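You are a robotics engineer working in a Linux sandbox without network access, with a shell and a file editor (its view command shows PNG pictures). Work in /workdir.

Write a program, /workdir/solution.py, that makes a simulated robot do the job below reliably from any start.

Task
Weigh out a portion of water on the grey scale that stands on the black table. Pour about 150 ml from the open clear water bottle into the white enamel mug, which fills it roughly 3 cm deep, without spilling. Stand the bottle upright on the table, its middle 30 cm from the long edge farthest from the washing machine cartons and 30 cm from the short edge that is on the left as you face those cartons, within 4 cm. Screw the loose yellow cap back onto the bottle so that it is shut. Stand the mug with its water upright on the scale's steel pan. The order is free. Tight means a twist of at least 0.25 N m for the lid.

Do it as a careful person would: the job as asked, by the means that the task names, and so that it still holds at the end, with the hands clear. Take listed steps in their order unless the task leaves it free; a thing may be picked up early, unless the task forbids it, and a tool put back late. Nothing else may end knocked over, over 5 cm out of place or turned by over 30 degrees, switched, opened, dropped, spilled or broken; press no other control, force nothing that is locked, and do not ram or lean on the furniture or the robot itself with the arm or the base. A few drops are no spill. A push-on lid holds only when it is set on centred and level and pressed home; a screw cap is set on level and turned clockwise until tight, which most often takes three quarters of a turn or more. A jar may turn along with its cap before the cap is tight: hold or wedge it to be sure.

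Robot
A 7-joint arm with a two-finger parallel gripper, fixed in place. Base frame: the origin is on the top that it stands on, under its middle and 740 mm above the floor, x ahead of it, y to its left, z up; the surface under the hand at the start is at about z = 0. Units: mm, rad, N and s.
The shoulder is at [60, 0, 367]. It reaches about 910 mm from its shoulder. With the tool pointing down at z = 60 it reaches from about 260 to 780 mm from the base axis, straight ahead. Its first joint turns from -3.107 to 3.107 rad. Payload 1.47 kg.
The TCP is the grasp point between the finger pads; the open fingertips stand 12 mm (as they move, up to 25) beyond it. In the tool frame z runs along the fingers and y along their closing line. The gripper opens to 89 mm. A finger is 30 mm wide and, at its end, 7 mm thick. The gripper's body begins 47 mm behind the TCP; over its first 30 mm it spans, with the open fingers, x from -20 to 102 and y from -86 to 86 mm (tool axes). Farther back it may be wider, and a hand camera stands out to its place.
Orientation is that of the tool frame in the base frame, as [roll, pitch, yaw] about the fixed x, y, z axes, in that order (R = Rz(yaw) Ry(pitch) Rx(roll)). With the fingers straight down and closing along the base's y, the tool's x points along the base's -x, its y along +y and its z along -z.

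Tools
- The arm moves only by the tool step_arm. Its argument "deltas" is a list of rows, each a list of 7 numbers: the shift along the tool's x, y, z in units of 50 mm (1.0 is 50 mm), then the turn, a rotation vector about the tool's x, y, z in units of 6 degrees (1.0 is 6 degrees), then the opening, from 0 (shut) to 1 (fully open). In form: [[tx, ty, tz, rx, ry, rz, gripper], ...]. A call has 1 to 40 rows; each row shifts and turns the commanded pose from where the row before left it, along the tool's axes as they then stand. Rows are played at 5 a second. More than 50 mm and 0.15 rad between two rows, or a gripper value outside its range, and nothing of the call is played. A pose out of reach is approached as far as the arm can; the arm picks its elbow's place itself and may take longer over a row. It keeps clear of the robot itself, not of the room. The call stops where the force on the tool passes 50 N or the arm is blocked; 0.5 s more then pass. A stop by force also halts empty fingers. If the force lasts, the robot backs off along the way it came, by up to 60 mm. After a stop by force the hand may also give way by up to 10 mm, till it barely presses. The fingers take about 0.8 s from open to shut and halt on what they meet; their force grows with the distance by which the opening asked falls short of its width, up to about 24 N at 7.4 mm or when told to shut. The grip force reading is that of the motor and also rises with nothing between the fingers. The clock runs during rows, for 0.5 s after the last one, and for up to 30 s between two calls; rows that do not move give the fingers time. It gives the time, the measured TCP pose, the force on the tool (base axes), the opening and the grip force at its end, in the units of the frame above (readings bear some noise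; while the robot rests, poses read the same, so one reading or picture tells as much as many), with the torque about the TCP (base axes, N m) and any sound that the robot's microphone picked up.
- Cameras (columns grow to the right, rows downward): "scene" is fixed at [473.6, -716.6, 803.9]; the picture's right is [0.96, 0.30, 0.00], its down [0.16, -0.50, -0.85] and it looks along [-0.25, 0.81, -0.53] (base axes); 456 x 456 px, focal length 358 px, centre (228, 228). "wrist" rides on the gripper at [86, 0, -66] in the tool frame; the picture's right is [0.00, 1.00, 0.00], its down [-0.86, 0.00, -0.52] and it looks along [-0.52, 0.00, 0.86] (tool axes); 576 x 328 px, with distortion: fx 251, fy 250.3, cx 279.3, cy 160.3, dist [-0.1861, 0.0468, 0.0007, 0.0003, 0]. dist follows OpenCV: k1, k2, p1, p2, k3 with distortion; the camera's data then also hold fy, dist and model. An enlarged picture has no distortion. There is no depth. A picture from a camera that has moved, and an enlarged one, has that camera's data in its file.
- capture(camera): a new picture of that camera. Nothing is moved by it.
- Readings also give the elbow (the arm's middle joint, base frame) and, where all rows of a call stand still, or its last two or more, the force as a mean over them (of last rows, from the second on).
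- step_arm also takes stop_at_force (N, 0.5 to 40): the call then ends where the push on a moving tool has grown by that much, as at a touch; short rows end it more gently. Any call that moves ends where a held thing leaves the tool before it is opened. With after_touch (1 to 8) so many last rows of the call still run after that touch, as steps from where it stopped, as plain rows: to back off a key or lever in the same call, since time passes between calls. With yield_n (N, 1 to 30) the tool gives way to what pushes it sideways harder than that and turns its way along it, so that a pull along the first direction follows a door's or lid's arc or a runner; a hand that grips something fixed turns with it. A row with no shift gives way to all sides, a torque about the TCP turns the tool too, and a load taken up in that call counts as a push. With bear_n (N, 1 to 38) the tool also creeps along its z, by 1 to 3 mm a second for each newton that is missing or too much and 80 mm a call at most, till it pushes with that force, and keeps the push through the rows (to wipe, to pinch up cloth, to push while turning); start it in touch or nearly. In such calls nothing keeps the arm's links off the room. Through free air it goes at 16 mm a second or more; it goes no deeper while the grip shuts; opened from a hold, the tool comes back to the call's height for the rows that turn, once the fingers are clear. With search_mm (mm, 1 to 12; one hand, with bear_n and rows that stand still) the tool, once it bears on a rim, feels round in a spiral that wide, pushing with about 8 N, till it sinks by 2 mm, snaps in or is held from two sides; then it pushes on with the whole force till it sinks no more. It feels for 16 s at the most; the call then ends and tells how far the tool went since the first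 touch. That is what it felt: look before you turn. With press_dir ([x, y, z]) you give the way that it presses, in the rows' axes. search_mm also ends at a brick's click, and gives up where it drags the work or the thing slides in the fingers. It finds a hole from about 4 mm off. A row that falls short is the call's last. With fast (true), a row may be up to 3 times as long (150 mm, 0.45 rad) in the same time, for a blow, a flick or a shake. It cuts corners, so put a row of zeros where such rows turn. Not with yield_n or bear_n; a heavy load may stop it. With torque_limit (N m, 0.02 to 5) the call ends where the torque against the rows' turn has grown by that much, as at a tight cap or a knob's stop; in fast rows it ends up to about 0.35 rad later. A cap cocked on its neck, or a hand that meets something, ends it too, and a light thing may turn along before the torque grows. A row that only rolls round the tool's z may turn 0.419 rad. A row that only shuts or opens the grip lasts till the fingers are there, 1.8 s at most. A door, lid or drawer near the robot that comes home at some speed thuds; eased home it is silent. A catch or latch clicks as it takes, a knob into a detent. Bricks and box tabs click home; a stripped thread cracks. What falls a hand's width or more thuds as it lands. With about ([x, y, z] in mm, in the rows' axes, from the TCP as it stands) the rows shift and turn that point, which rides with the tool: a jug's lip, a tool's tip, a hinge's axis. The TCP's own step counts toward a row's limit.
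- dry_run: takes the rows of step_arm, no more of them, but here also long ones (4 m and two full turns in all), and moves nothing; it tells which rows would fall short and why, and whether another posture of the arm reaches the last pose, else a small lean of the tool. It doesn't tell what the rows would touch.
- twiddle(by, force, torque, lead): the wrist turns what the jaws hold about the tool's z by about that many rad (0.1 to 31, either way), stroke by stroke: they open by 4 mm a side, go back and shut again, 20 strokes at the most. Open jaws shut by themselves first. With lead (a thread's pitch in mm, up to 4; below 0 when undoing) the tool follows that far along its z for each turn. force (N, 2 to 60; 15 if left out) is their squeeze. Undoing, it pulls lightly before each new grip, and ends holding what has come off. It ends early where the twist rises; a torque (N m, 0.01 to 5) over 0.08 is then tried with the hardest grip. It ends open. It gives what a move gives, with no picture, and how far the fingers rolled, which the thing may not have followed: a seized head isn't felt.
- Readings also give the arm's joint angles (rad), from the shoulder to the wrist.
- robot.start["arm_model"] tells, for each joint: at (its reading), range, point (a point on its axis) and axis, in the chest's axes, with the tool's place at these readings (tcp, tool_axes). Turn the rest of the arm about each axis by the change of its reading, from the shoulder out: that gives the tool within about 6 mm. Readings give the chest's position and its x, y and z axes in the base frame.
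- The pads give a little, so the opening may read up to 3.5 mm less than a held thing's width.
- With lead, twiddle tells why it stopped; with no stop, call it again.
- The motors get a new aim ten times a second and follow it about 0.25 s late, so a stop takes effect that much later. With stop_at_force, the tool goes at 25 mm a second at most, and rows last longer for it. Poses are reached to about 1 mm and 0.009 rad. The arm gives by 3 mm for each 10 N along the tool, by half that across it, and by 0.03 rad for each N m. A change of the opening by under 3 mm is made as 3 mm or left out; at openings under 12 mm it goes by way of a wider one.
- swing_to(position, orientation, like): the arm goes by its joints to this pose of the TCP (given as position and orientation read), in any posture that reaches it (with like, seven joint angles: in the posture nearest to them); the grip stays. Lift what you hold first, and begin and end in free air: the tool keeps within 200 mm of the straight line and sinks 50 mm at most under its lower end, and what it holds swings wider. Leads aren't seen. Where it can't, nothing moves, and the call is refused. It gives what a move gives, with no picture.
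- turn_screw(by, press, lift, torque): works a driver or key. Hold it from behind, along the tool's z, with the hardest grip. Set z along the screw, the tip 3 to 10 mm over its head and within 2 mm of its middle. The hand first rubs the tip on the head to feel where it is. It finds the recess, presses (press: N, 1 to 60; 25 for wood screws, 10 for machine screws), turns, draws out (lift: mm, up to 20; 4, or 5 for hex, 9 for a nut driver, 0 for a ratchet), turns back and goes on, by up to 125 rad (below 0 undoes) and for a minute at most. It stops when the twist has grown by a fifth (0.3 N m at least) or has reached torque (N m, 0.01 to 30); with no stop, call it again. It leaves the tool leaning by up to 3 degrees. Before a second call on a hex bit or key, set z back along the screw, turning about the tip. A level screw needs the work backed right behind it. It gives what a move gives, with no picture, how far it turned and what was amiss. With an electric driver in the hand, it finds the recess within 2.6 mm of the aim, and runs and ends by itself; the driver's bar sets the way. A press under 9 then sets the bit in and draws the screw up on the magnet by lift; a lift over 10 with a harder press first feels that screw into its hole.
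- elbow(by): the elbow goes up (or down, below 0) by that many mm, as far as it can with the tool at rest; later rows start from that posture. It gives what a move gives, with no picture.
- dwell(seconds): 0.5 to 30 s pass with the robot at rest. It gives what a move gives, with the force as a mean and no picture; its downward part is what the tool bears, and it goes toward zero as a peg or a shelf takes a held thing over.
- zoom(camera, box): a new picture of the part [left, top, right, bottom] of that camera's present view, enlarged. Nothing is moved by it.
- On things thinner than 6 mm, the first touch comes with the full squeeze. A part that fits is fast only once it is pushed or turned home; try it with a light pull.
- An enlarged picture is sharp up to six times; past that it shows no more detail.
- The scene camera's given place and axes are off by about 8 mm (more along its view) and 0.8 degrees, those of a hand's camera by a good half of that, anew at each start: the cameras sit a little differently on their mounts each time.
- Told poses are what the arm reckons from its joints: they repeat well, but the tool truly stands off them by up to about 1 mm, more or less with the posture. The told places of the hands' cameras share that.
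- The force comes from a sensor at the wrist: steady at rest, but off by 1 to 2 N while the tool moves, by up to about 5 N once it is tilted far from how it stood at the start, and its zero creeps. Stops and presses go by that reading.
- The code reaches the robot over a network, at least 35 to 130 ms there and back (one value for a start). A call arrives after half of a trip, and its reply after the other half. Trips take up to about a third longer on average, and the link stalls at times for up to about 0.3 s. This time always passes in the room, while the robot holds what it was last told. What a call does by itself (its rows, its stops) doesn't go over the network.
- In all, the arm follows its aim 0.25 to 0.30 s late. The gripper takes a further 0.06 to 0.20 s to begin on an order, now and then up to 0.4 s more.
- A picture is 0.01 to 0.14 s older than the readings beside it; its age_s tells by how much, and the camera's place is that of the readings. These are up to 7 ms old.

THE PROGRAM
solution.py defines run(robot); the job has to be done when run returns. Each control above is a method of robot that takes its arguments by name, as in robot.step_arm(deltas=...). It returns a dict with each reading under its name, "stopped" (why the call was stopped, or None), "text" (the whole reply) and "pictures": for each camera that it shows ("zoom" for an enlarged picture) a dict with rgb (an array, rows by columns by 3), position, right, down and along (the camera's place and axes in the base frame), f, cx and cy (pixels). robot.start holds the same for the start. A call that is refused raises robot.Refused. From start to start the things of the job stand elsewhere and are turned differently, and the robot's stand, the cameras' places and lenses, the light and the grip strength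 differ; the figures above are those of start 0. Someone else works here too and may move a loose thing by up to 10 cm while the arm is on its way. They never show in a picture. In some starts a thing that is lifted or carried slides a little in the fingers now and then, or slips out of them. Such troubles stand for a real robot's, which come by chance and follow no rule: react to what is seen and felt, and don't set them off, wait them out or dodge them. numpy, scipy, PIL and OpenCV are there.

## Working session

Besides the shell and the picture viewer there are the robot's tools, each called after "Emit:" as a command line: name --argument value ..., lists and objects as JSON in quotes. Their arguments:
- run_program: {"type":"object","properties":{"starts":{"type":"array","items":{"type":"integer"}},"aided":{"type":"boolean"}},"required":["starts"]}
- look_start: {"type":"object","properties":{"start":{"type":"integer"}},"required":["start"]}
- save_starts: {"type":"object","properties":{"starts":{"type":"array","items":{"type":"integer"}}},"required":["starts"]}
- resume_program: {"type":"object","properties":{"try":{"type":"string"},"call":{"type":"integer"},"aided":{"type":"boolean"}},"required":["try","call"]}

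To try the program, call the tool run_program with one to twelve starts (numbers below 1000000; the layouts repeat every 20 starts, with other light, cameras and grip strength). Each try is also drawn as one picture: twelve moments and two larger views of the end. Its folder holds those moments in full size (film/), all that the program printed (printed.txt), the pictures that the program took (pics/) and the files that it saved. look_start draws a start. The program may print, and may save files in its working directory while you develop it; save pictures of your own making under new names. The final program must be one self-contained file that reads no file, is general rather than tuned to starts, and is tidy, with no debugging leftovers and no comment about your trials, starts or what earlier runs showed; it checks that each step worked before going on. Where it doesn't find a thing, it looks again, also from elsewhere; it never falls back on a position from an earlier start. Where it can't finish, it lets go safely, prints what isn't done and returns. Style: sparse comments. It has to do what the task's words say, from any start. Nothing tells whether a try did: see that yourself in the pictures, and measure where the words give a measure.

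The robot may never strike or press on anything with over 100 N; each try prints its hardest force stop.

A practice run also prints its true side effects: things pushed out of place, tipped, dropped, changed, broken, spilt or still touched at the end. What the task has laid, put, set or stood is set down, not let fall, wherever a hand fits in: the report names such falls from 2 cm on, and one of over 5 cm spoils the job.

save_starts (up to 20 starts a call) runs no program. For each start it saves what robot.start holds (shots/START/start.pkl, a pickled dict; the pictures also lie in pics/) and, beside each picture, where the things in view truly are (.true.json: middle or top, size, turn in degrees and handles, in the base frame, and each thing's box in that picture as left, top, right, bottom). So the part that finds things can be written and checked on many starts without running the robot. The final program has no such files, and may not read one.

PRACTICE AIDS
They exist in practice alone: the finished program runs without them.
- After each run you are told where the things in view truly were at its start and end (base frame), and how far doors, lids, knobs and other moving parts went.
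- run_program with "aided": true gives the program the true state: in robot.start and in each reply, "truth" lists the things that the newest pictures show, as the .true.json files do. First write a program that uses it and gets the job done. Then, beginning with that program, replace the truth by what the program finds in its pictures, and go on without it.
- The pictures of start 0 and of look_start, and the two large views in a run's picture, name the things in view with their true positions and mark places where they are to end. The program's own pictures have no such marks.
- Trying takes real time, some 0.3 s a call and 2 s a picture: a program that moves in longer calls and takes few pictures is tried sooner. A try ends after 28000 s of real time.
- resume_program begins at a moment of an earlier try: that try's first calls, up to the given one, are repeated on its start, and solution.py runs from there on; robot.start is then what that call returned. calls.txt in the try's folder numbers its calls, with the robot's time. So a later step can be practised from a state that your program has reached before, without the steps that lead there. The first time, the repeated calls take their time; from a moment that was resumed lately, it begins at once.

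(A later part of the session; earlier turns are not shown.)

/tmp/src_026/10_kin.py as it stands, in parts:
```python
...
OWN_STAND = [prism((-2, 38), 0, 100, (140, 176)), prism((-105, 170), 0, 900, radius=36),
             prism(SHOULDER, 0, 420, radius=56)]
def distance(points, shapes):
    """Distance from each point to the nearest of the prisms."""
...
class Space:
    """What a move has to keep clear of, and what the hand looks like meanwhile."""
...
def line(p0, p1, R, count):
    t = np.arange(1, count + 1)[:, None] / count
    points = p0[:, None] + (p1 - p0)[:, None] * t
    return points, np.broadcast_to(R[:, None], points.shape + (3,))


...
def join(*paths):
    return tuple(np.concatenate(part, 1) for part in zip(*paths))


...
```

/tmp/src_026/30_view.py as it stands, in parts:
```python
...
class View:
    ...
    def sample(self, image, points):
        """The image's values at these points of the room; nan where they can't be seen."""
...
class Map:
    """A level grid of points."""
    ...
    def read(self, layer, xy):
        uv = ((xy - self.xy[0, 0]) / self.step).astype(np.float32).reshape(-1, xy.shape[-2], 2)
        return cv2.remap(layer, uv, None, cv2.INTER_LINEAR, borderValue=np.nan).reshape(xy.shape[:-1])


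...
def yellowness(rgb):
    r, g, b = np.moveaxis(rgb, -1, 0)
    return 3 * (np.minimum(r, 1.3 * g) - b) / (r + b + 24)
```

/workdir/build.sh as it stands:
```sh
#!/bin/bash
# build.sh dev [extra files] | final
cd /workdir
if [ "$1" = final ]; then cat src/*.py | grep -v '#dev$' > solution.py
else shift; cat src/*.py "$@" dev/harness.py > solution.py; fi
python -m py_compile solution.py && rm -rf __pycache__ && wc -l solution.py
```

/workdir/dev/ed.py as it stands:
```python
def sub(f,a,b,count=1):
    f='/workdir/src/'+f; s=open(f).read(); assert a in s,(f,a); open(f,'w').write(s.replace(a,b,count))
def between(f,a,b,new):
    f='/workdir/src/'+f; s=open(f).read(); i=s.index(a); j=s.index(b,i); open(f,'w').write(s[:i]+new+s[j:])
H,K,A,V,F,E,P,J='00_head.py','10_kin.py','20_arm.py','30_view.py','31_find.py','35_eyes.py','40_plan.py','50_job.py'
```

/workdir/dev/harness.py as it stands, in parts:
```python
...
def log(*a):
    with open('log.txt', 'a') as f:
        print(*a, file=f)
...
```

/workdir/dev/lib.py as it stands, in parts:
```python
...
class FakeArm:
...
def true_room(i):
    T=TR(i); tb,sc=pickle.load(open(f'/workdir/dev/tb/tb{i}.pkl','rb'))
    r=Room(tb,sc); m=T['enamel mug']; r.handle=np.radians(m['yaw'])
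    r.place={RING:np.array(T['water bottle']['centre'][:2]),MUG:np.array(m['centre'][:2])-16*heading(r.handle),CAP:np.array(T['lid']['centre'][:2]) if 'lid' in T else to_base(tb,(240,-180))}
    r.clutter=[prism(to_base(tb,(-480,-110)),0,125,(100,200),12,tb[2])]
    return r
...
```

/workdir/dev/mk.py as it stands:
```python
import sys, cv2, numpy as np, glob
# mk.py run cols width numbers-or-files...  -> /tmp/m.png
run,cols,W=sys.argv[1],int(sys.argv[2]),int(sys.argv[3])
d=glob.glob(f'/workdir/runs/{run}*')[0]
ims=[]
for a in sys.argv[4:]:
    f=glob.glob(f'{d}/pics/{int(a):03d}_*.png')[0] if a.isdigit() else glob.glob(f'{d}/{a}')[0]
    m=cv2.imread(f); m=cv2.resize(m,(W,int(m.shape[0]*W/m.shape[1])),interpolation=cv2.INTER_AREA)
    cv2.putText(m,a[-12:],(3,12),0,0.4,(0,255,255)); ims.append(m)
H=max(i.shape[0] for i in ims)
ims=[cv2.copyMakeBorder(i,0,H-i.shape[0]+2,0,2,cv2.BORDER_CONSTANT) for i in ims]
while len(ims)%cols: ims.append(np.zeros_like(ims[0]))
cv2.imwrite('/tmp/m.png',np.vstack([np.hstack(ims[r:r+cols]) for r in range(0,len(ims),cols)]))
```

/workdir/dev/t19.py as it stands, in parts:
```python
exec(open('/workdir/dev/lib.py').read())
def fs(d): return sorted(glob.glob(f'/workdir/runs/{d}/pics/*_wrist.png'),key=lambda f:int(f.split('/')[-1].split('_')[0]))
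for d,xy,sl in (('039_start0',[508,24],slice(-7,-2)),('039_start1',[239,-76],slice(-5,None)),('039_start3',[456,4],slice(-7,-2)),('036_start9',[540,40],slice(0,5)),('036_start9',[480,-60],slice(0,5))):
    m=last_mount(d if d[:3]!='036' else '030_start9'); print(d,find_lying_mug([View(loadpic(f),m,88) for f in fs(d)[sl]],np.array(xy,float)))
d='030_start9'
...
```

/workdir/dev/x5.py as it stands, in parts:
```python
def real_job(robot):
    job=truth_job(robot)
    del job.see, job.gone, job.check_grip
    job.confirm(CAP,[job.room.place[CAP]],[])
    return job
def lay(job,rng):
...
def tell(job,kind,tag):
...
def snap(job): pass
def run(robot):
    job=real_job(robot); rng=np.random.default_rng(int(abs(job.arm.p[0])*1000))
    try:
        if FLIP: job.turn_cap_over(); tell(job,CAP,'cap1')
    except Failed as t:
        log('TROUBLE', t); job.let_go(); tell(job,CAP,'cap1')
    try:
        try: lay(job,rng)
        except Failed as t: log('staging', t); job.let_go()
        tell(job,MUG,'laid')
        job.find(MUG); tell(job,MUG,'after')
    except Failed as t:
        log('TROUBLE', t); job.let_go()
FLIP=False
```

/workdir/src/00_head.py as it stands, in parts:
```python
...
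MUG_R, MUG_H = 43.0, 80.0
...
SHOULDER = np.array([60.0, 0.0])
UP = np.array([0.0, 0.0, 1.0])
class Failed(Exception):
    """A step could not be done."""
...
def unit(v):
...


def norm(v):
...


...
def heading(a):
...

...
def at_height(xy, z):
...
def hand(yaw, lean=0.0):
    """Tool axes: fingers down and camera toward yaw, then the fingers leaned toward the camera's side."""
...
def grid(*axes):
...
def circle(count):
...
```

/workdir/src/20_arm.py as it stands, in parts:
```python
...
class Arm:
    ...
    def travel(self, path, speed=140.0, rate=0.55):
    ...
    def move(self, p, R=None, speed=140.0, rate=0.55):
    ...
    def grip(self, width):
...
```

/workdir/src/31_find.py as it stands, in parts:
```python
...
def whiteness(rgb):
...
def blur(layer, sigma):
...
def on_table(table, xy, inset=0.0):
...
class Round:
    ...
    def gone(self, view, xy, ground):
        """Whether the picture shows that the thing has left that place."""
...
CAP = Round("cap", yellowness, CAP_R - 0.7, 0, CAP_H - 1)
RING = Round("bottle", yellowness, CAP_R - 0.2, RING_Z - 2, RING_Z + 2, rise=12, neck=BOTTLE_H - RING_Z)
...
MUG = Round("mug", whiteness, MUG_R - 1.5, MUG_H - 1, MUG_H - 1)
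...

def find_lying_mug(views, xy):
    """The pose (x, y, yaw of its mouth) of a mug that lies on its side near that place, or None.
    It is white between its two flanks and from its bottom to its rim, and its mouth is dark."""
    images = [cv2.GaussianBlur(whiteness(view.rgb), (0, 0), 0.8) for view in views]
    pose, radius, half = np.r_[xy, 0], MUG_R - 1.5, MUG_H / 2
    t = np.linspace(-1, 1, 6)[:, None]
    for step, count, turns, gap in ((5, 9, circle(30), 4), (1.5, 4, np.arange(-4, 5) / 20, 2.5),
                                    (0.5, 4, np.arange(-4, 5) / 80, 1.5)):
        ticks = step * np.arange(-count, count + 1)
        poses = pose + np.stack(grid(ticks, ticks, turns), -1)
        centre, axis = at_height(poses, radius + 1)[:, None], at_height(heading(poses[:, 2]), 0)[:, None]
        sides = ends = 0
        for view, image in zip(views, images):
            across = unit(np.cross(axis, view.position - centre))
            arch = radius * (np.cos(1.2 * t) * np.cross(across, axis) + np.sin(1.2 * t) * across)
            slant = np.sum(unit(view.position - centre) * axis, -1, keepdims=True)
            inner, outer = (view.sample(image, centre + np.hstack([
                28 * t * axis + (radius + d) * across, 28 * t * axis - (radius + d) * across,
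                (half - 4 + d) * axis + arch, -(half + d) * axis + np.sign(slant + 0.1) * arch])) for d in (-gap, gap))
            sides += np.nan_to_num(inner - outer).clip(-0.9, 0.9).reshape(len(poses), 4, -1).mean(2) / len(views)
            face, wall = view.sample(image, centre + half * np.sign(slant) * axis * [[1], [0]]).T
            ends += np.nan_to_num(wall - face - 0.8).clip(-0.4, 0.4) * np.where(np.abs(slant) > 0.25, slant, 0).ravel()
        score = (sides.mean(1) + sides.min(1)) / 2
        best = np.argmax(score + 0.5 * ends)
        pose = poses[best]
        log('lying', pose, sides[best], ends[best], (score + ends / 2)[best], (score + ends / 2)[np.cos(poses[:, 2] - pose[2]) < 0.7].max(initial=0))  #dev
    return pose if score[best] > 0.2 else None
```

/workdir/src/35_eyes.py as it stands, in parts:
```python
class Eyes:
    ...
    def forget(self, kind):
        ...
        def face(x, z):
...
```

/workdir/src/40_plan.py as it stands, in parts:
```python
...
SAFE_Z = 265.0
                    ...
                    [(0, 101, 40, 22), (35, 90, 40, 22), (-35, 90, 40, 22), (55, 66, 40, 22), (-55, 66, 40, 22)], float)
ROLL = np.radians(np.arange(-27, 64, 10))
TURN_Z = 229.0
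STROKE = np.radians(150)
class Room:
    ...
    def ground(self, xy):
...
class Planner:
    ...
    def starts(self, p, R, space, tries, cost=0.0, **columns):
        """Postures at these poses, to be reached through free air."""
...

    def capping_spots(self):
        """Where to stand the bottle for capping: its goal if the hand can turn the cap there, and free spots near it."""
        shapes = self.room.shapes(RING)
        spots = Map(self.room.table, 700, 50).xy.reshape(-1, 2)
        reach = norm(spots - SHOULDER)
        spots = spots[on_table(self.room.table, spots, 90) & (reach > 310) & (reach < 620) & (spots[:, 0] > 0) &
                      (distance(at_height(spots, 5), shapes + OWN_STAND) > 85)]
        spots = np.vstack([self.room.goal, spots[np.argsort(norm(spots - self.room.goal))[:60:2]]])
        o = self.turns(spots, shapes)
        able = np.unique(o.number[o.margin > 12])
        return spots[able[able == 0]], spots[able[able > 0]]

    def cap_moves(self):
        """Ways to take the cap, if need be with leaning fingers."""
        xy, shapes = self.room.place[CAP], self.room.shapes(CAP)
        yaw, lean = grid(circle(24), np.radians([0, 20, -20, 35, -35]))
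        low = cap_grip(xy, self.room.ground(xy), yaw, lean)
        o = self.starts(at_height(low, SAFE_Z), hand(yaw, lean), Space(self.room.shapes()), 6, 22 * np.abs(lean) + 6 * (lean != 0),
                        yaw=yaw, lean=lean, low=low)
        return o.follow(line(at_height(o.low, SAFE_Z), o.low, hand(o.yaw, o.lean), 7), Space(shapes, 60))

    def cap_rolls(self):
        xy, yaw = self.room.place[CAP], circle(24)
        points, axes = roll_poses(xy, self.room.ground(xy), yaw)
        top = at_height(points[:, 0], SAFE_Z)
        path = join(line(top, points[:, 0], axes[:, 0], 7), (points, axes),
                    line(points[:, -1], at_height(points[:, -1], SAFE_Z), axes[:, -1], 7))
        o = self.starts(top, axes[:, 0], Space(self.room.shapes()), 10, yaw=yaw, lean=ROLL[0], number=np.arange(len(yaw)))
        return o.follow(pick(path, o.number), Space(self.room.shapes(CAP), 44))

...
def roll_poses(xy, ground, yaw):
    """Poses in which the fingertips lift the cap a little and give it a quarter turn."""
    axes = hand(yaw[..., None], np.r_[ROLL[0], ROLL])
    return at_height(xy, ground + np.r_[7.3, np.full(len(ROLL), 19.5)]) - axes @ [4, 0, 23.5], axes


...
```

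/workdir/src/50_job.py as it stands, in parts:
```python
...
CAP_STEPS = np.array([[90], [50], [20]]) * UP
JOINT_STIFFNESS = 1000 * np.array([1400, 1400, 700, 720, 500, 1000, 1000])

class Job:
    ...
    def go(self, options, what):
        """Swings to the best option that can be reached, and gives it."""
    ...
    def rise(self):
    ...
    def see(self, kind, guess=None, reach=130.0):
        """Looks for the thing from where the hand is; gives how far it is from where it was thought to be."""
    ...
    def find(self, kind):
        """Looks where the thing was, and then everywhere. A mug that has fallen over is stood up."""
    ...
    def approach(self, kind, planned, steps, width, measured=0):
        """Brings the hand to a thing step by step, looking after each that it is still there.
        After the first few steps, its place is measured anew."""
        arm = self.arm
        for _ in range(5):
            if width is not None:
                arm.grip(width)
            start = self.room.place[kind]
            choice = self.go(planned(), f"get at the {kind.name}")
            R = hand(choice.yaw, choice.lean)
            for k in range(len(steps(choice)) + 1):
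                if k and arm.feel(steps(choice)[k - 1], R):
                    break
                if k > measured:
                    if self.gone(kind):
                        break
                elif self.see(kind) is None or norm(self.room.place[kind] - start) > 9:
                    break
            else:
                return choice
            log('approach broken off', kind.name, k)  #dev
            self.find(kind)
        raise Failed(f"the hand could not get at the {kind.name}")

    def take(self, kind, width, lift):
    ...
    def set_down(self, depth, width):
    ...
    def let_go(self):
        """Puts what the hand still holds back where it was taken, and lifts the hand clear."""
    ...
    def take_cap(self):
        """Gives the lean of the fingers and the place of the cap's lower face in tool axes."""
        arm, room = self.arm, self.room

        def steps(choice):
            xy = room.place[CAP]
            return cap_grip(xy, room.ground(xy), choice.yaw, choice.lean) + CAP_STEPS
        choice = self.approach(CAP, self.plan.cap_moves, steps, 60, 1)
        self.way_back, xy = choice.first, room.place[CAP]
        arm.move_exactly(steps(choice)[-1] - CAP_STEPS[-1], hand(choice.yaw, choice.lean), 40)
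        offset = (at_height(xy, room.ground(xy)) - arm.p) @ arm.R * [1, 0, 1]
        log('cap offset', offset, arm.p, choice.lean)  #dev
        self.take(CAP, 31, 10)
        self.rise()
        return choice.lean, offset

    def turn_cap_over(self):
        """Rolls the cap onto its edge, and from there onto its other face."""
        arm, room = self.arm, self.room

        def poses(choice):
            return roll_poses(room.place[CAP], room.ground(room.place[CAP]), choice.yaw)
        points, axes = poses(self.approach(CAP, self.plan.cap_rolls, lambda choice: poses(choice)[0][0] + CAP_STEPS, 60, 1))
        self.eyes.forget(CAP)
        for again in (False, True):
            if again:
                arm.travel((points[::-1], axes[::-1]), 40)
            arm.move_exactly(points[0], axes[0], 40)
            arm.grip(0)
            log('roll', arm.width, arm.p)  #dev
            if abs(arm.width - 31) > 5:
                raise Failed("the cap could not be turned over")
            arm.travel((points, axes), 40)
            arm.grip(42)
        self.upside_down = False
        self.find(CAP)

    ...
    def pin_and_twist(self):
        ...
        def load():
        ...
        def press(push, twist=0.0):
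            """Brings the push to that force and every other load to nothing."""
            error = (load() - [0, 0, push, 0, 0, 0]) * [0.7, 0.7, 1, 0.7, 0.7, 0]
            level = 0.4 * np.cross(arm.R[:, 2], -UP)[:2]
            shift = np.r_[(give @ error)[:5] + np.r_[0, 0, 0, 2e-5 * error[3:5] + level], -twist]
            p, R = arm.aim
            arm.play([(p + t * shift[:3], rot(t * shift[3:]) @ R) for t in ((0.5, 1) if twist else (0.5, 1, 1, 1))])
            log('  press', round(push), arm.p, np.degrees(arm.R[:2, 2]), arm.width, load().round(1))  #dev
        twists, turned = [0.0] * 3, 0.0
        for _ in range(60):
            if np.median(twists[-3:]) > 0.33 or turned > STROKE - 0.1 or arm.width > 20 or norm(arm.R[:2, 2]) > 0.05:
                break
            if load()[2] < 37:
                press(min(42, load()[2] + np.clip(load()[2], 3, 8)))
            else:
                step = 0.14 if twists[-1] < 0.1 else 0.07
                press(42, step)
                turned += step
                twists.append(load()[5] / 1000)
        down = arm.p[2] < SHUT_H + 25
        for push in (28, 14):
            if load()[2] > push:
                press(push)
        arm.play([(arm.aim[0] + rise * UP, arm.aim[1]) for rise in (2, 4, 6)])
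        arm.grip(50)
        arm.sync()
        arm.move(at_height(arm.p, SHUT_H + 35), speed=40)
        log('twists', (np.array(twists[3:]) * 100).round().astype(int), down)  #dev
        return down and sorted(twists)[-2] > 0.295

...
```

```bash
cd /workdir; cat > /tmp/e.py <<'EOF'
exec(open('/workdir/dev/ed.py').read())
s=open('/workdir/src/31_find.py').read()
s=s[:s.index('\n\ndef find_lying_mug')]
s+='''

def find_lying_mug(views, xy):
    """The pose (x, y, yaw of its mouth) of a mug that lies on its side near that place, or None.
    It is white between its two flanks and from its bottom to its rim, and the rim is blue."""
    pose, radius, half = np.r_[xy, 0], MUG_R - 1.5, MUG_H / 2
    t = np.linspace(-1, 1, 6)[:, None]
    for step, count, turns, gap in ((5, 9, circle(30), 4), (1.5, 4, np.arange(-4, 5) / 20, 2.5),
                                    (0.5, 4, np.arange(-4, 5) / 80, 1.5)):
        ticks = step * np.arange(-count, count + 1)
        poses = pose + np.stack(grid(ticks, ticks, turns), -1)
        centre, axis = at_height(poses, radius + 1)[:, None], at_height(heading(poses[:, 2]), 0)[:, None]
        sides, arches = 0, []
        for view in views:
            across = unit(np.cross(axis, view.position - centre))
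            arch = radius * (np.cos(1.2 * t) * np.cross(across, axis) + np.sin(1.2 * t) * across)
            facing = np.sign(np.sum((view.position - centre) * axis, -1, keepdims=True) + half)
            inner, outer = (view.sample(blur(whiteness(view.rgb), 0.8), centre + np.hstack([
                28 * t * axis + (radius + d) * across, 28 * t * axis - (radius + d) * across,
                (half - 4 + d) * axis + arch, -(half + d) * axis + facing * arch])) for d in (-gap, gap))
            sides += np.nan_to_num(inner - outer).clip(-0.9, 0.9).reshape(len(poses), 4, -1).mean(2) / len(views)
            arches.append(centre + arch)
        score = (sides.mean(1) + sides.min(1)) / 2
        best = score.argmax()
        ends = np.outer([1, -1], np.arange(half - 8, half + 7))[..., None, None] * axis[best]
        mouth, bottom = sum(np.nan_to_num(view.sample(-yellowness(view.rgb), arch[best] + ends)).max(1).mean(1)
                            for view, arch in zip(views, arches))
        pose = poses[best] + [0, 0, np.pi * (bottom > mouth)]
        log('lying', pose, sides[best], score[best], mouth, bottom)  #dev
    return pose if score[best] > 0.2 else None
'''
open('/workdir/src/31_find.py','w').write(s)
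EOF
python /tmp/e.py; python dev/t19.py 
```

```text
lying [503.    19.     2.93] [0.58 0.77 0.71 0.53] 0.5909518 5.131518 2.7059243
lying [501.5   17.5    2.88] [0.61 0.59 0.47 0.52] 0.5086399 5.150846 2.7257824
lying [502.5   18.5    2.89] [0.4  0.53 0.36 0.33] 0.3703114 5.1925616 2.7269278
039_start0 [502.5   18.5    2.89]
lying [234.   -76.     3.77] [0.81 0.46 0.57 0.51] 0.52202845 4.919546 3.0984416
lying [232.5  -74.5    3.67] [0.7  0.45 0.58 0.49] 0.5004515 5.738969 3.1048627
lying [233.   -75.     3.66] [0.61 0.33 0.38 0.33] 0.36787146 5.7745442 3.01117
039_start1 [233.   -75.     3.66]
lying [456.    -1.     5.03] [0.58 0.76 0.5  0.49] 0.5399456 4.8091273 1.9029647
lying [456.    -1.     5.13] [0.48 0.8  0.48 0.48] 0.5180194 5.2378283 2.0242686
lying [456.    -0.5    5.14] [0.35 0.67 0.36 0.36] 0.39405724 5.2305903 2.0319753
039_start3 [456.    -0.5    5.14]
lying [530.    55.     6.91] [0.28 0.21 0.32 0.3 ] 0.2447786 2.4228163 2.8679798
lying [531.5   58.     6.96] [0.21 0.2  0.22 0.21] 0.20451087 2.9128835 2.382342
lying [531.    58.     6.96] [0.14 0.13 0.14 0.13] 0.12886387 2.9270775 2.4081953
036_start9 None
lying [440.   -65.     5.03] [0.06 0.08 0.16 0.07] 0.07740259 0.52827275 0.59874636
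lying [437.   -71.     4.83] [0.1  0.02 0.07 0.13] 0.049598403 0.61197823 0.35457775
lying [436.5  -73.     4.84] [0.06 0.01 0.08 0.11] 0.038035575 0.6294733 0.35938567
036_start9 None
lying [589.    15.     6.28] [0.52 0.26 0.35 0.37] 0.31477064 0.4940346 1.4996111
lying [595.    16.5    6.28] [0.27 0.34 0.33 0.18] 0.23088099 1.552039 0.4729184
lying [596.5   16.     6.23] [0.2  0.24 0.2  0.2 ] 0.20464805 1.5428188 0.44548294
(158, 165, 171) [596.5   16.     6.23]
lying [589.    15.     6.28] [0.6  0.31 0.5  0.61] 0.40973237 1.0575125 2.513758
lying [595.    16.5    6.23] [0.32 0.43 0.57 0.47] 0.3806182 2.531447 1.0629716
lying [595.    16.5    6.23] [0.22 0.29 0.4  0.34] 0.26452172 2.531447 1.0629716
(171, 226, 233) [595.    16.5    6.23]
lying [594.  15.   0.] [0.41 0.69 0.76 0.64] 0.51545966 3.1923428 1.2543831
lying [595.5   16.5   -0.05] [0.38 0.48 0.7  0.68] 0.47063822 3.21205 1.3486733
lying [595.    16.5   -0.05] [0.27 0.32 0.52 0.51] 0.33666033 3.2125525 1.3555851
(233, 306, 313) [595.    16.5   -0.05]
lying [594.  15.   0.] [0.24 0.41 0.62 0.36] 0.32295245 2.4468195 0.62841886
lying [595.5   16.5   -0.05] [0.25 0.25 0.54 0.38] 0.30418652 2.4571652 0.689615
lying [595.5   16.    -0.05] [0.17 0.19 0.38 0.26] 0.20691922 2.4590855 0.6879326
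(313, 319, 363) [595.5   16.    -0.05]
```

```bash
cd /workdir; sed -i 's/return pose if score\[best\] > 0.2 else None/return pose if score[best] > 0.16 else None/' src/31_find.py; python - <<'EOF'
s=open('dev/x5.py').read()
s=s[:s.index('def run(robot)')]+'''def run(robot):
    job=real_job(robot); rng=np.random.default_rng(int(abs(job.arm.p[0])*1000))
    def attempt(f):
        log('DO',f.__name__,round(job.arm.clock))
        try: f()
        except Failed as t: log('TROUBLE', t); job.let_go()
    attempt(lambda: lay(job,rng)); tell(job,MUG,'laid')
    attempt(lambda: job.find(MUG)); tell(job,MUG,'after')
    attempt(job.turn_cap_over); tell(job,CAP,'cap1')
    attempt(job.set_cap_on)
    if job.upside_down:
        attempt(job.check); attempt(job.turn_cap_over); tell(job,CAP,'cap2'); attempt(job.set_cap_on)
'''
open('dev/x5.py','w').write(s)
EOF
./build.sh dev dev/rooms.py dev/x3.py dev/x5.py
```

```text
2166 solution.py
```

Emit:
run_program --starts '[5,7,8,9,17]' --aided true

```text
start 5: the program ran to its end; ended at 382 s after 313 calls; force stops 0; side effects: none; picture: runs/040_start5/film.png
truly, at the start (base frame, mm): water bottle middle [383.0, 57.0, 107.0], turned -128.0 degrees; enamel mug middle [497.0, -164.0, 40.0], turned -162.0 degrees; shop scale pan top [230.0, -406.0, 105.0], turned 135.0 degrees; lid middle [240.0, -56.0, 7.0], turned -45.0 degrees; shop scale tare button middle [303.0, -248.0, 64.0], slid to -0.0 (shut 0.0, open 2.0)
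truly, at the end (base frame, mm): water bottle middle [383.0, 57.0, 107.0], turned -141.0 degrees; enamel mug middle [227.0, -393.0, 145.0], turned 164.0 degrees; shop scale pan top [230.0, -406.0, 105.0], turned 135.0 degrees; lid middle [383.0, 57.0, 210.0], turned 60.0 degrees
truly, parts that move: shop scale tare button slides from 0 (shut) to 2 (open) mm: -0 at the start, -0 to -0 on the way, -0 at the end; orange gun hub turns from 0 (shut) to 360 (open) degrees: -0 at the start, -0 to -0 on the way, -0 at the end; orange gun tape guide turns from 0 (shut) to 38 (open) degrees: -0.2 at the start, -0.2 to -0.2 on the way, -0.2 at the end; clear tape end turns from 0 (shut) to 140 (open) degrees: 0 at the start, 0 to 0 on the way, 0 at the end; eighth clear tape length turns from 0 (shut) to 140 (open) degrees: 0 at the start, 0 to 0 on the way, 0 at the end; seventh clear tape length turns from 0 (shut) to 140 (open) degrees: 0 at the start, 0 to 0 on the way, 0 at the end; sixth clear tape length turns from 0 (shut) to 140 (open) degrees: 0 at the start, 0 to 0 on the way, 0 at the end; fifth clear tape length turns from 0 (shut) to 140 (open) degrees: -0 at the start, -0 to -0 on the way, -0 at the end

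start 7: the program ran to its end; ended at 289 s after 249 calls; force stops 0; side effects: none; picture: runs/040_start7/film.png
truly, at the start (base frame, mm): water bottle middle [537.0, 149.0, 107.0], turned -43.0 degrees; enamel mug middle [597.0, 276.0, 40.0], turned -32.0 degrees; shop scale pan top [458.0, -178.0, 105.0], turned 135.0 degrees; shop scale tare button middle [531.0, -20.0, 64.0], slid to -0.0 (shut 0.0, open 2.0); shop scale middle [472.0, -164.0, 210.0], turned 135.0 degrees
truly, at the end (base frame, mm): water bottle middle [535.0, 148.0, 107.0], turned -48.0 degrees; enamel mug middle [349.0, 285.0, 40.0], turned 87.0 degrees; shop scale pan top [458.0, -178.0, 105.0], turned 135.0 degrees; lid middle [535.0, 148.0, 210.0], turned 52.0 degrees; shop scale tare button middle [531.0, -20.0, 64.0], slid to -0.0 (shut 0.0, open 2.0); shop scale middle [472.0, -164.0, 210.0], turned 135.0 degrees
truly, parts that move: shop scale tare button slides from 0 (shut) to 2 (open) mm: -0 at the start, -0 to -0 on the way, -0 at the end

start 8: the program ran to its end; ended at 260 s after 215 calls; force stops 0; side effects: none; picture: runs/040_start8/film.png
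truly, at the start (base frame, mm): water bottle middle [411.0, 758.0, 107.0], turned 104.0 degrees; enamel mug middle [485.0, 379.0, 40.0], turned 15.0 degrees; shop scale pan top [192.0, 450.0, 105.0], turned 90.0 degrees; shop scale middle [212.0, 450.0, 210.0], turned 90.0 degrees; shop scale tare button middle [356.0, 510.0, 64.0], slid to -0.0 (shut 0.0, open 2.0)
truly, at the end (base frame, mm): water bottle middle [304.0, 191.0, 107.0], turned 165.0 degrees; enamel mug middle [485.0, 379.0, 40.0], turned 15.0 degrees; shop scale pan top [192.0, 450.0, 105.0], turned 90.0 degrees; lid middle [304.0, 191.0, 210.0], turned 87.0 degrees; orange gun brake knob middle [232.0, 0.0, 83.0], turned to 0.0 degrees (shut 0.0, open 180.0); orange gun hub spring middle [250.0, 31.0, 38.0], slid to -0.0 (shut 0.0, open 4.0); orange gun hub middle [232.0, 0.0, 37.0], turned to -0.0 degrees (shut 0.0, open 360.0); orange tape gun middle [322.0, -38.0, 42.0], turned -90.0 degrees; shop scale middle [212.0, 450.0, 210.0], turned 90.0 degrees; orange gun tape guide middle [323.0, -80.0, 46.0], turned to -0.2 degrees (shut 0.0, open 38.0); clear tape roll middle [500.0, -10.0, 36.0], turned -90.0 degrees; orange gun roller middle [296.0, -98.0, 42.0], turned to -0.0 degrees (shut 0.0, open 360.0); shop scale tare button middle [356.0, 510.0, 64.0], slid to -0.0 (shut 0.0, open 2.0)
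truly, parts that move: shop scale tare button slides from 0 (shut) to 2 (open) mm: -0 at the start, -0 to -0 on the way, -0 at the end; clear tape end turns from 0 (shut) to 140 (open) degrees: 0 at the start, 0 to 0 on the way, 0 at the end; eighth clear tape length turns from 0 (shut) to 140 (open) degrees: 0 at the start, 0 to 0 on the way, 0 at the end; seventh clear tape length turns from 0 (shut) to 140 (open) degrees: 0 at the start, 0 to 0 on the way, 0 at the end; sixth clear tape length turns from 0 (shut) to 140 (open) degrees: 0 at the start, 0 to 0 on the way, 0 at the end; orange gun brake knob turns from 0 (shut) to 180 (open) degrees: 0 at the start, 0 to 0 on the way, 0 at the end; orange gun hub spring slides from 0 (shut) to 4 (open) mm: -0 at the start, -0 to -0 on the way, -0 at the end; orange gun hub turns from 0 (shut) to 360 (open) degrees: -0 at the start, -0 to -0 on the way, -0 at the end

start 9: the program ran to its end; ended at 406 s after 318 calls; force stops 0; side effects: none; picture: runs/040_start9/film.png
truly, at the start (base frame, mm): water bottle middle [258.0, 146.0, 107.0], turned 47.0 degrees; enamel mug middle [457.0, 51.0, 40.0], turned -173.0 degrees; shop scale pan top [450.0, -224.0, 105.0], turned -180.0 degrees; shop scale tare button middle [390.0, -60.0, 64.0], slid to -0.0 (shut 0.0, open 2.0)
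truly, at the end (base frame, mm): water bottle middle [258.0, 145.0, 107.0], turned 36.0 degrees; enamel mug middle [433.0, -227.0, 145.0], turned -155.0 degrees; lid middle [258.0, 145.0, 210.0], turned 121.0 degrees; shop scale tare button middle [390.0, -60.0, 64.0], slid to -0.0 (shut 0.0, open 2.0)
truly, parts that move: shop scale tare button slides from 0 (shut) to 2 (open) mm: -0 at the start, -0 to -0 on the way, -0 at the end; clear tape end turns from 0 (shut) to 140 (open) degrees: 0 at the start, 0 to 0 on the way, 0 at the end; eighth clear tape length turns from 0 (shut) to 140 (open) degrees: 0 at the start, 0 to 0 on the way, 0 at the end; seventh clear tape length turns from 0 (shut) to 140 (open) degrees: 0 at the start, 0 to 0 on the way, 0 at the end; orange gun hub spring slides from 0 (shut) to 4 (open) mm: -0 at the start, -0 to -0 on the way, -0 at the end; sixth clear tape length turns from 0 (shut) to 140 (open) degrees: 0 at the start, 0 to 0 on the way, 0 at the end; orange gun brake knob turns from 0 (shut) to 180 (open) degrees: 0 at the start, 0 to 0 on the way, 0 at the end; orange gun hub turns from 0 (shut) to 360 (open) degrees: -0 at the start, -0 to -0 on the way, -0 at the end

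start 17: the program ran to its end; ended at 380 s after 293 calls; force stops 0; side effects: none; picture: runs/040_start17/film.png
truly, at the start (base frame, mm): water bottle middle [194.0, -295.0, 107.0], turned -24.0 degrees; enamel mug middle [395.0, 258.0, 40.0], turned 39.0 degrees; packing table top [491.0, 74.0, 0.0], turned 45.0 degrees; shop scale pan top [625.0, -59.0, 105.0], turned -135.0 degrees; shop scale tare button middle [467.0, 14.0, 64.0], slid to -0.0 (shut 0.0, open 2.0); shop scale middle [611.0, -45.0, 210.0], turned -135.0 degrees
truly, at the end (base frame, mm): water bottle middle [195.0, -295.0, 107.0], turned -24.0 degrees; enamel mug middle [630.0, -37.0, 145.0], turned 14.0 degrees; packing table top [491.0, 74.0, 0.0], turned 45.0 degrees; lid middle [197.0, 28.0, 7.0], turned 45.0 degrees
truly, parts that move: shop scale tare button slides from 0 (shut) to 2 (open) mm: -0 at the start, -0 to -0 on the way, -0 at the end; orange gun hub spring slides from 0 (shut) to 4 (open) mm: -0 at the start, -0 to -0 on the way, -0 at the end; orange gun brake knob turns from 0 (shut) to 180 (open) degrees: 0 at the start, 0 to 0 on the way, 0 at the end; orange gun hub turns from 0 (shut) to 360 (open) degrees: -0 at the start, -0 to -0 on the way, -0 at the end; orange gun tape guide turns from 0 (shut) to 38 (open) degrees: -0.2 at the start, -0.2 to -0.2 on the way, -0.2 at the end; orange gun roller turns from 0 (shut) to 360 (open) degrees: -0 at the start, -0 to -0 on the way, -0 at the end; clear tape end turns from 0 (shut) to 140 (open) degrees: 0 at the start, 0 to 0 on the way, 0 at the end; eighth clear tape length turns from 0 (shut) to 140 (open) degrees: 0 at the start, 0 to 0 on the way, 0 at the end
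```

```bash
cd /workdir; for r in runs/040_*; do echo == $r; grep -E "^(TROUBLE|TRUE|DO|twists|Trace|approach)" $r/log.txt | sed -e 's/  */ /g' | cut -c1-130 | head -32; echo taps $(grep -c ^tap $r/log.txt); done
```

```text
== runs/040_start17
DO <lambda> 31
TRUE laid ([514.0, 310.0, 35.0], 88, 120.0) 89
DO <lambda> 89
TRUE after ([630.0, -37.0, 145.0], 0, 14.0) 263
DO turn_cap_over 263
TROUBLE the arm finds no posture to get at the cap
TRUE cap1 None 266
DO set_cap_on 266
approach broken off cap 0
approach broken off bottle 0
approach broken off bottle 0
approach broken off bottle 0
approach broken off bottle 0
approach broken off bottle 0
TROUBLE the hand could not get at the bottle
taps 0
== runs/040_start5
DO <lambda> 33
TRUE laid ([526.0, -320.0, 34.0], 88, -120.0) 88
DO <lambda> 88
TRUE after ([227.0, -393.0, 145.0], 0, 164.0) 254
DO turn_cap_over 254
TROUBLE the arm finds no posture to get at the cap
TRUE cap1 ([240.0, -56.0, 7.0], 0, -45.0) 257
DO set_cap_on 257
twists [ 4 4 3 4 5 4 4 4 5 4 5 4 7 19 24 32 27 28 25 28 30 26] True
taps 1
== runs/040_start7
DO <lambda> 26
TRUE laid ([349.0, 285.0, 40.0], 0, 87.0) 74
DO <lambda> 74
TRUE after ([349.0, 285.0, 40.0], 0, 87.0) 150
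DO turn_cap_over 150
TROUBLE the arm finds no posture to get at the cap
TRUE cap1 ([452.0, 156.0, 7.0], 0, -45.0) 153
DO set_cap_on 153
twists [ 3 4 3 2 4 3 3 3 2 3 4 6 16 25 25 31 27 23 28 30 27 29 28] True
taps 1
== runs/040_start8
DO <lambda> 35
TROUBLE the arm finds no posture to lay
TRUE laid ([485.0, 379.0, 40.0], 0, 15.0) 42
DO <lambda> 42
TRUE after ([485.0, 379.0, 40.0], 0, 15.0) 45
DO turn_cap_over 45
TROUBLE the arm finds no posture to get at the cap
TRUE cap1 ([430.0, 690.0, 7.0], 0, -90.0) 48
DO set_cap_on 48
twists [ 4 3 3 3 3 3 3 2 2 4 2 4 4 16 21 30 28 34 29 30 29 35] True
taps 2
== runs/040_start9
DO <lambda> 40
TRUE laid ([569.0, 132.0, 35.0], 88, -125.0) 100
DO <lambda> 100
TRUE after ([433.0, -227.0, 145.0], 0, -155.0) 262
DO turn_cap_over 262
TROUBLE the arm finds no posture to get at the cap
TRUE cap1 ([210.0, 30.0, 7.0], 0, 0.0) 265
DO set_cap_on 265
twists [ 5 5 4 5 5 5 4 5 5 6 5 3 12 16 25 26 30 28 30 28 28 31 31] True
taps 1
```

```bash
cd /workdir; grep -n -A40 "^DO set_cap_on" runs/040_start17/log.txt | grep -v mount | sed -e 's/  */ /g' | cut -c1-150; ls runs/040_start17/pics/*_wrist.png | xargs -n1 basename | sort -n | tail -14 | tr '\n' ' '
```

```text
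44:DO set_cap_on 266
45-locate cap [198.2 28.9] 0.11 None (16.85, 0.31, 90)
46-locate cap [198.2 28.9] 0.06 None (16.85, 0.31, 90)
47-approach broken off cap 0
48-locate cap [198.2 28.9] 0.5 [198.86 28.74 6. ] (15.42, 0.99, 90)
50-locate cap [198.3 28.8] 0.54 [196.17 29.14 6. ] (15.49, 1.0, 90)
52-locate cap [198.2 28.9] 0.43 [197.7 29.84 6. ] (15.5, 1.0, 90)
54- there cap 60 0.9883352 1.2182007
55- there cap 60 1.0073917 1.259901
56-cap offset [-11.84 -0. 29.33] [204.3 32.8 30.8] 0.6108652381980153
57-gripped cap 31.6 [ 0.06 -0.12 0.28] [-0.01 -0.04 0.04]
58- 1.019367991845057
59-held cap 31.6 -1 [ 0.01 -0.05 0.02]
60-locate bottle [ 194. -295.] 0.12 None (15.82, 0.29, 58)
61-locate bottle [ 194. -295.] 0.07 None (14.06, 0.38, 60)
62-approach broken off bottle 0
63-locate bottle [ 194. -295.] 0.23 [ 194.9 -295.81 200. ] (15.77, 1.0, 57)
65-locate bottle [ 194.9 -295.8] 0.12 None (18.5, 0.36, 58)
66-locate bottle [ 194.9 -295.8] 0.07 None (15.2, 0.48, 56)
67-approach broken off bottle 0
68-locate bottle [ 194.9 -295.8] 0.25 [ 194.82 -295.45 200. ] (15.79, 1.0, 57)
70-locate bottle [ 194.9 -295.6] 0.1 None (18.45, 0.55, 65)
71-locate bottle [ 194.9 -295.6] 0.06 None (14.85, 0.45, 55)
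72-approach broken off bottle 0
73-locate bottle [ 194.9 -295.6] 0.24 [ 194.91 -295.78 200. ] (15.76, 1.0, 57)
75-locate bottle [ 194.9 -295.7] 0.12 None (15.69, 0.38, 58)
76-locate bottle [ 194.9 -295.7] 0.1 None (16.77, 0.38, 61)
77-approach broken off bottle 0
78-locate bottle [ 194.9 -295.7] 0.24 [ 194.91 -295.51 200. ] (15.77, 1.0, 57)
80-locate bottle [ 194.9 -295.6] 0.12 None (18.61, 0.34, 58)
81-locate bottle [ 194.9 -295.6] 0.06 None (16.0, 0.45, 56)
82-approach broken off bottle 0
83-locate bottle [ 194.9 -295.6] 0.25 [ 194.57 -295.5 200. ] (15.78, 1.0, 57)
245_wrist.png 248_wrist.png 251_wrist.png 253_wrist.png 275_wrist.png 280_wrist.png 284_wrist.png 290_wrist.png 294_wrist.png 299_wrist.png 303_wrist.png 308_wrist.png 312_wrist.png 318_wrist.png 
```

```bash
cd /workdir; python dev/mk.py 040_start17 2 576 275 284 | cat; ls runs/040_start17/pics | grep -E "^2[78]" | tr '\n' ' '
```

```text
275_wrist.json 275_wrist.png 276_zoom.json 276_zoom.png 277_zoom.json 277_zoom.png 280_wrist.json 280_wrist.png 281_zoom.json 281_zoom.png 284_wrist.json 284_wrist.png 285_zoom.json 285_zoom.png 286_zoom.json 286_zoom.png 
```

View /tmp/m.png

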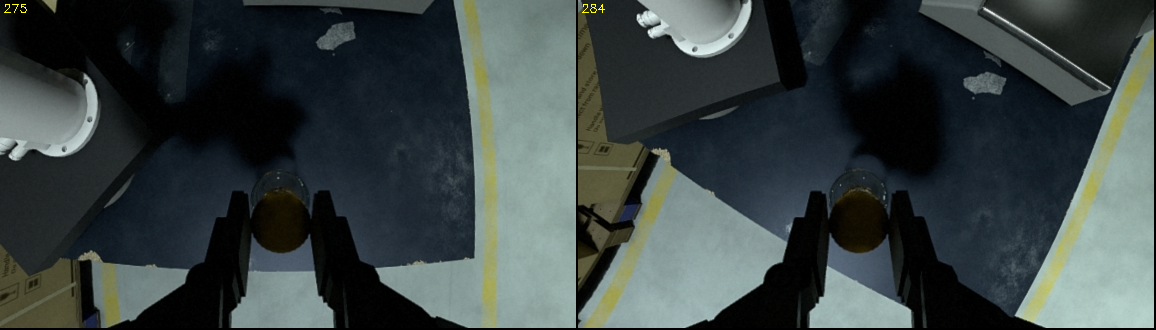

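```bash
cd /workdir; cat > /tmp/e.py <<'EOF'
exec(open('/workdir/dev/ed.py').read())
sub(J,'''        After the first few steps, its place is measured anew."""
        arm = self.arm
''','''        After the first few steps its place is measured anew, unless the hand has proved to hide it."""
        arm, unmoved = self.arm, False
''')
sub(J,'''                if k > measured:
                    if self.gone(kind):
                        break
                elif self.see(kind) is None or norm(self.room.place[kind] - start) > 9:
                    break
''','''                if k <= measured and self.see(kind) is not None:
                    if norm(self.room.place[kind] - start) > 9:
                        break
                elif (k <= measured and not unmoved) or self.gone(kind):
                    break
''')
sub(J,'''            self.find(kind)
        raise Failed(f"the hand could not get at''','''            self.find(kind)
            unmoved = norm(self.room.place[kind] - start) < 3
        raise Failed(f"the hand could not get at''')
between(P,"    def capping_spots(self):","        o = self.turns(spots, shapes)",'''    def free_spots(self, kind, gap, near):
        """Spots on the table within easy reach, that far from everything else; the nearest first."""
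        spots = Map(self.room.table, 700, 50).xy.reshape(-1, 2)
        reach = norm(spots - SHOULDER)
        spots = spots[on_table(self.room.table, spots, 90) & (reach > 310) & (reach < 620) & (spots[:, 0] > 0) &
                      (distance(at_height(spots, 5), self.room.shapes(kind) + OWN_STAND) > gap)]
        return spots[np.argsort(norm(spots - near))[:60:2]]

    def capping_spots(self):
        """Where to stand the bottle for capping: its goal if the hand can turn the cap there, and free spots near it."""
        spots = np.vstack([self.room.goal, self.free_spots(RING, 85, self.room.goal)])
''')
sub(P,"        o = self.turns(spots, shapes)\n","        o = self.turns(spots, self.room.shapes(RING))\n")
sub(P,'''    def cap_moves(self):
        """Ways to take the cap, if need be with leaning fingers."""
        xy, shapes = self.room.place[CAP], self.room.shapes(CAP)
        yaw, lean = grid(circle(24), np.radians([0, 20, -20, 35, -35]))
''','''    def cap_moves(self, xy, leans=CAP_LEANS):
        """Ways to take or leave the cap at xy, if need be with leaning fingers."""
        yaw, lean = grid(circle(24), leans)
''')
sub(P,"hand(o.yaw, o.lean), 7), Space(shapes, 60))","hand(o.yaw, o.lean), 7), Space(self.room.shapes(CAP), 60))")
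sub(P,"ROLL = ","CAP_LEANS = np.radians([0, 20, -20, 35, -35])\nROLL = ")
sub(P,'''    def cap_rolls(self):
        xy, yaw = self.room.place[CAP], circle(24)
''','''    def cap_rolls(self, xy):
        yaw = circle(24)
''')
sub(J,"self.approach(CAP, self.plan.cap_moves, steps, 60, 1)","self.approach(CAP, lambda: self.plan.cap_moves(room.place[CAP]), steps, 60, 1)")
between(J,"    def turn_cap_over(self):","        self.eyes.forget(CAP)\n        for again",'''    def move_cap(self):
        """Takes the cap to a spot with room to turn it over."""
        spots = self.plan.free_spots(CAP, 70, self.room.place[CAP])
        spot = next((xy for xy in spots if np.any(self.plan.cap_rolls(xy).margin > 3)), None)
        if spot is None:
            raise Failed("no room to turn the cap over")
        lean, _ = self.take_cap()
        choice = self.go(self.plan.cap_moves(spot, [lean]), "put the cap down")
        self.arm.move(choice.low + 10 * UP)
        self.set_down(20, 60)
        self.room.place[CAP] = spot
        self.rise()

    def turn_cap_over(self):
        """Rolls the cap onto its edge, and from there onto its other face."""
        arm, room = self.arm, self.room
        if not np.any(self.plan.cap_rolls(room.place[CAP]).margin > 3):
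            self.move_cap()

        def poses(choice):
            return roll_poses(room.place[CAP], room.ground(room.place[CAP]), choice.yaw)
        points, axes = poses(self.approach(CAP, lambda: self.plan.cap_rolls(room.place[CAP]),
                                           lambda choice: poses(choice)[0][0] + CAP_STEPS, 60, 1))
''')
sub(J,"if np.median(twists[-3:]) > 0.33 or turned > STROKE - 0.1 or arm.width > 20 or norm(arm.R[:2, 2]) > 0.05:","if np.sum(np.array(twists) > 0.3) > 2 or turned > STROKE - 0.1 or arm.width > 10 or norm(arm.R[:2, 2]) > 0.05:")
sub(J,"if load()[2] < 37:\n                press(min(42,","if load()[2] < PIN_FORCE - 5:\n                press(min(PIN_FORCE,")
sub(J,"press(42, step)","press(PIN_FORCE, step)")
sub(J,"sorted(twists)[-2] > 0.295","sorted(twists)[-2] > 0.285")
sub(J,"JOINT_STIFFNESS =","PIN_FORCE = 45.0\nJOINT_STIFFNESS =")
EOF
python /tmp/e.py; cat > /tmp/t.py <<'EOF'
exec(open('/workdir/dev/lib.py').read())
for i in (0,2,5,7,8,9,17):
    room=true_room(i); plan=Planner(FakeArm(i),room); t=time.time()
    spots=plan.free_spots(CAP,70,room.place[CAP])
    print(i,room.place[CAP],[(xy.round().tolist(),len(o),round(o.margin.max(initial=0),1)) for xy in [room.place[CAP],*spots[:4]] for o in [plan.cap_rolls(xy)]],round(time.time()-t,1))
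EOF
python /tmp/t.py
```

```text
0 [490. 120.] [([490.0, 120.0], 20, np.float64(11.0)), ([498.0, 101.0], 24, np.float64(10.9)), ([548.0, 101.0], 26, np.float64(10.9)), ([548.0, 51.0], 42, np.float64(11.1)), ([498.0, 1.0], 46, np.float64(11.3))] 0.6
2 [ 436.25 -201.95] [([436.0, -202.0], 1, np.float64(10.9)), ([455.0, -191.0], 4, np.float64(11.0)), ([455.0, -241.0], 1, np.float64(1.0)), ([505.0, -191.0], 37, np.float64(10.9)), ([355.0, -191.0], 0, np.float64(0.0))] 0.5
5 [240. -56.] [([240.0, -56.0], 0, np.float64(0.0)), ([390.0, -93.0], 0, np.float64(0.0)), ([590.0, -243.0], 0, np.float64(0.0))] 0.2
7 [462.24 150.61] [([462.0, 151.0], 0, np.float64(0.0)), ([400.0, 153.0], 2, np.float64(7.6)), ([400.0, 203.0], 7, np.float64(6.5)), ([350.0, 153.0], 0, np.float64(0.0)), ([350.0, 203.0], 1, np.float64(3.7))] 0.4
8 [433.74 681.94] [([434.0, 682.0], 0, np.float64(0.0)), ([555.0, 291.0], 0, np.float64(0.0)), ([505.0, 241.0], 0, np.float64(0.0)), ([455.0, 191.0], 0, np.float64(0.0)), ([505.0, 191.0], 1, np.float64(6.6))] 0.4
9 [210.06  31.74] [([210.0, 32.0], 0, np.float64(0.0)), ([401.0, 153.0], 2, np.float64(8.1)), ([151.0, -297.0], 0, np.float64(0.0)), ([201.0, -347.0], 1, np.float64(4.0)), ([601.0, 53.0], 0, np.float64(0.0))] 0.4
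17 [196.72  29.91] [([197.0, 30.0], 0, np.float64(0.0)), ([343.0, 127.0], 0, np.float64(0.0)), ([343.0, -173.0], 1, np.float64(10.9)), ([393.0, -173.0], 4, np.float64(1.9)), ([393.0, -223.0], 2, np.float64(10.9))] 0.4
```

```bash
cd /workdir; cat > /tmp/e.py <<'EOF'
exec(open('/workdir/dev/ed.py').read())
sub(P,'''        path = join(line(top, points[:, 0], axes[:, 0], 7), (points, axes),
                    line(points[:, -1], at_height(points[:, -1], SAFE_Z), axes[:, -1], 7))
        o = self.starts(top, axes[:, 0], Space(self.room.shapes()), 10,''','''        path = join(line(top, points[:, 0], axes[:, 0], 7), (points, axes))
        o = self.starts(top, axes[:, 0], Space(self.room.shapes()), 30,''')
sub(J,'''        for again in (False, True):
            if again:
                arm.travel((points[::-1], axes[::-1]), 40)
''','''        for _ in range(2):
''')
sub(J,'''            arm.grip(42)
''','''            arm.grip(42)
            arm.travel((points[:0:-1], axes[:0:-1]), 40)
''')
EOF
python /tmp/e.py; python /tmp/t.py; python - <<'EOF'
exec(open('/workdir/dev/lib.py').read())
a=FakeArm(0); print(a.kin.lo,a.kin.hi)
EOF
```

```text
0 [490. 120.] [([490.0, 120.0], 51, np.float64(10.9)), ([498.0, 101.0], 83, np.float64(10.9)), ([548.0, 101.0], 70, np.float64(10.9)), ([548.0, 51.0], 139, np.float64(11.1)), ([498.0, 1.0], 137, np.float64(11.1))] 1.4
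2 [ 436.25 -201.95] [([436.0, -202.0], 0, np.float64(0.0)), ([455.0, -191.0], 8, np.float64(11.0)), ([455.0, -241.0], 0, np.float64(0.0)), ([505.0, -191.0], 85, np.float64(10.9)), ([355.0, -191.0], 1, np.float64(10.8))] 1.3
5 [240. -56.] [([240.0, -56.0], 0, np.float64(0.0)), ([390.0, -93.0], 0, np.float64(0.0)), ([590.0, -243.0], 0, np.float64(0.0))] 0.6
7 [462.24 150.61] [([462.0, 151.0], 0, np.float64(0.0)), ([400.0, 153.0], 2, np.float64(10.9)), ([400.0, 203.0], 38, np.float64(10.9)), ([350.0, 153.0], 0, np.float64(0.0)), ([350.0, 203.0], 5, np.float64(5.2))] 1.1
8 [433.74 681.94] [([434.0, 682.0], 0, np.float64(0.0)), ([555.0, 291.0], 0, np.float64(0.0)), ([505.0, 241.0], 0, np.float64(0.0)), ([455.0, 191.0], 0, np.float64(0.0)), ([505.0, 191.0], 8, np.float64(7.2))] 1.0
9 [210.06  31.74] [([210.0, 32.0], 0, np.float64(0.0)), ([401.0, 153.0], 2, np.float64(8.1)), ([151.0, -297.0], 1, np.float64(6.6)), ([201.0, -347.0], 0, np.float64(0.0)), ([601.0, 53.0], 0, np.float64(0.0))] 1.0
17 [196.72  29.91] [([197.0, 30.0], 0, np.float64(0.0)), ([343.0, 127.0], 0, np.float64(0.0)), ([343.0, -173.0], 7, np.float64(8.2)), ([393.0, -173.0], 15, np.float64(9.4)), ([393.0, -223.0], 21, np.float64(10.9))] 1.0
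[-3.05 -2.02 -3.05 -0.05 -3.05 -1.66 -3.05] [3.05 2.06 3.05 3.16 3.05 3.11 3.05]
```

```bash
cd /workdir; cat > /tmp/e.py <<'EOF'
exec(open('/workdir/dev/ed.py').read())
sub(P,"np.arange(-27, 64, 10)","np.arange(-32, 50, 9)")
sub(P,"np.r_[7.3, np.full(len(ROLL), 19.5)]","np.r_[8, np.full(len(ROLL), 19)]")
sub(P,"give it a quarter turn","give it most of a quarter turn")
sub(J,"np.any(self.plan.cap_rolls(xy).margin > 3)","len(self.plan.cap_rolls(xy)) > 8")
sub(J,"if not np.any(self.plan.cap_rolls(room.place[CAP]).margin > 3):","if len(self.plan.cap_rolls(room.place[CAP])) < 4:")
sub(P,"[:60:2]]","[:60]]")
sub(P,"self.free_spots(RING, 85, self.room.goal)]","self.free_spots(RING, 85, self.room.goal)[::2]]")
EOF
python /tmp/e.py; python /tmp/t.py;  python - <<'EOF'
s=open('dev/x5.py').read()
s=s.replace("    attempt(lambda: lay","    #attempt(lambda: lay").replace("    attempt(lambda: job.find(MUG","    #attempt(lambda: job.find(MUG")
open('dev/x5.py','w').write(s)
EOF
./build.sh dev dev/rooms.py dev/x3.py dev/x5.py
```

```text
0 [490. 120.] [([490.0, 120.0], 77, np.float64(16.0)), ([498.0, 101.0], 103, np.float64(16.0)), ([498.0, 151.0], 57, np.float64(5.3)), ([548.0, 101.0], 156, np.float64(16.0)), ([498.0, 51.0], 168, np.float64(16.0))] 1.3
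2 [ 436.25 -201.95] [([436.0, -202.0], 35, np.float64(12.5)), ([455.0, -191.0], 54, np.float64(16.0)), ([405.0, -191.0], 30, np.float64(16.0)), ([455.0, -241.0], 12, np.float64(1.1)), ([455.0, -141.0], 53, np.float64(8.8))] 1.2
5 [240. -56.] [([240.0, -56.0], 0, np.float64(0.0)), ([390.0, -93.0], 0, np.float64(0.0)), ([540.0, -293.0], 0, np.float64(0.0)), ([590.0, -243.0], 50, np.float64(8.9)), ([590.0, -293.0], 89, np.float64(16.0))] 1.0
7 [462.24 150.61] [([462.0, 151.0], 0, np.float64(0.0)), ([400.0, 153.0], 12, np.float64(12.4)), ([400.0, 103.0], 1, np.float64(0.0)), ([400.0, 203.0], 72, np.float64(16.0)), ([450.0, 253.0], 29, np.float64(12.8))] 1.0
8 [433.74 681.94] [([434.0, 682.0], 0, np.float64(0.0)), ([555.0, 291.0], 0, np.float64(0.0)), ([455.0, 241.0], 1, np.float64(0.2)), ([505.0, 241.0], 25, np.float64(10.7)), ([555.0, 241.0], 58, np.float64(11.1))] 1.1
9 [210.06  31.74] [([210.0, 32.0], 0, np.float64(0.0)), ([401.0, 153.0], 2, np.float64(2.8)), ([201.0, -297.0], 17, np.float64(10.7)), ([151.0, -297.0], 22, np.float64(16.0)), ([551.0, 153.0], 148, np.float64(16.0))] 1.1
17 [196.72  29.91] [([197.0, 30.0], 0, np.float64(0.0)), ([343.0, 127.0], 2, np.float64(2.6)), ([393.0, 127.0], 0, np.float64(0.0)), ([343.0, -173.0], 28, np.float64(16.0)), ([293.0, -223.0], 18, np.float64(8.3))] 1.0
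2185 solution.py
```

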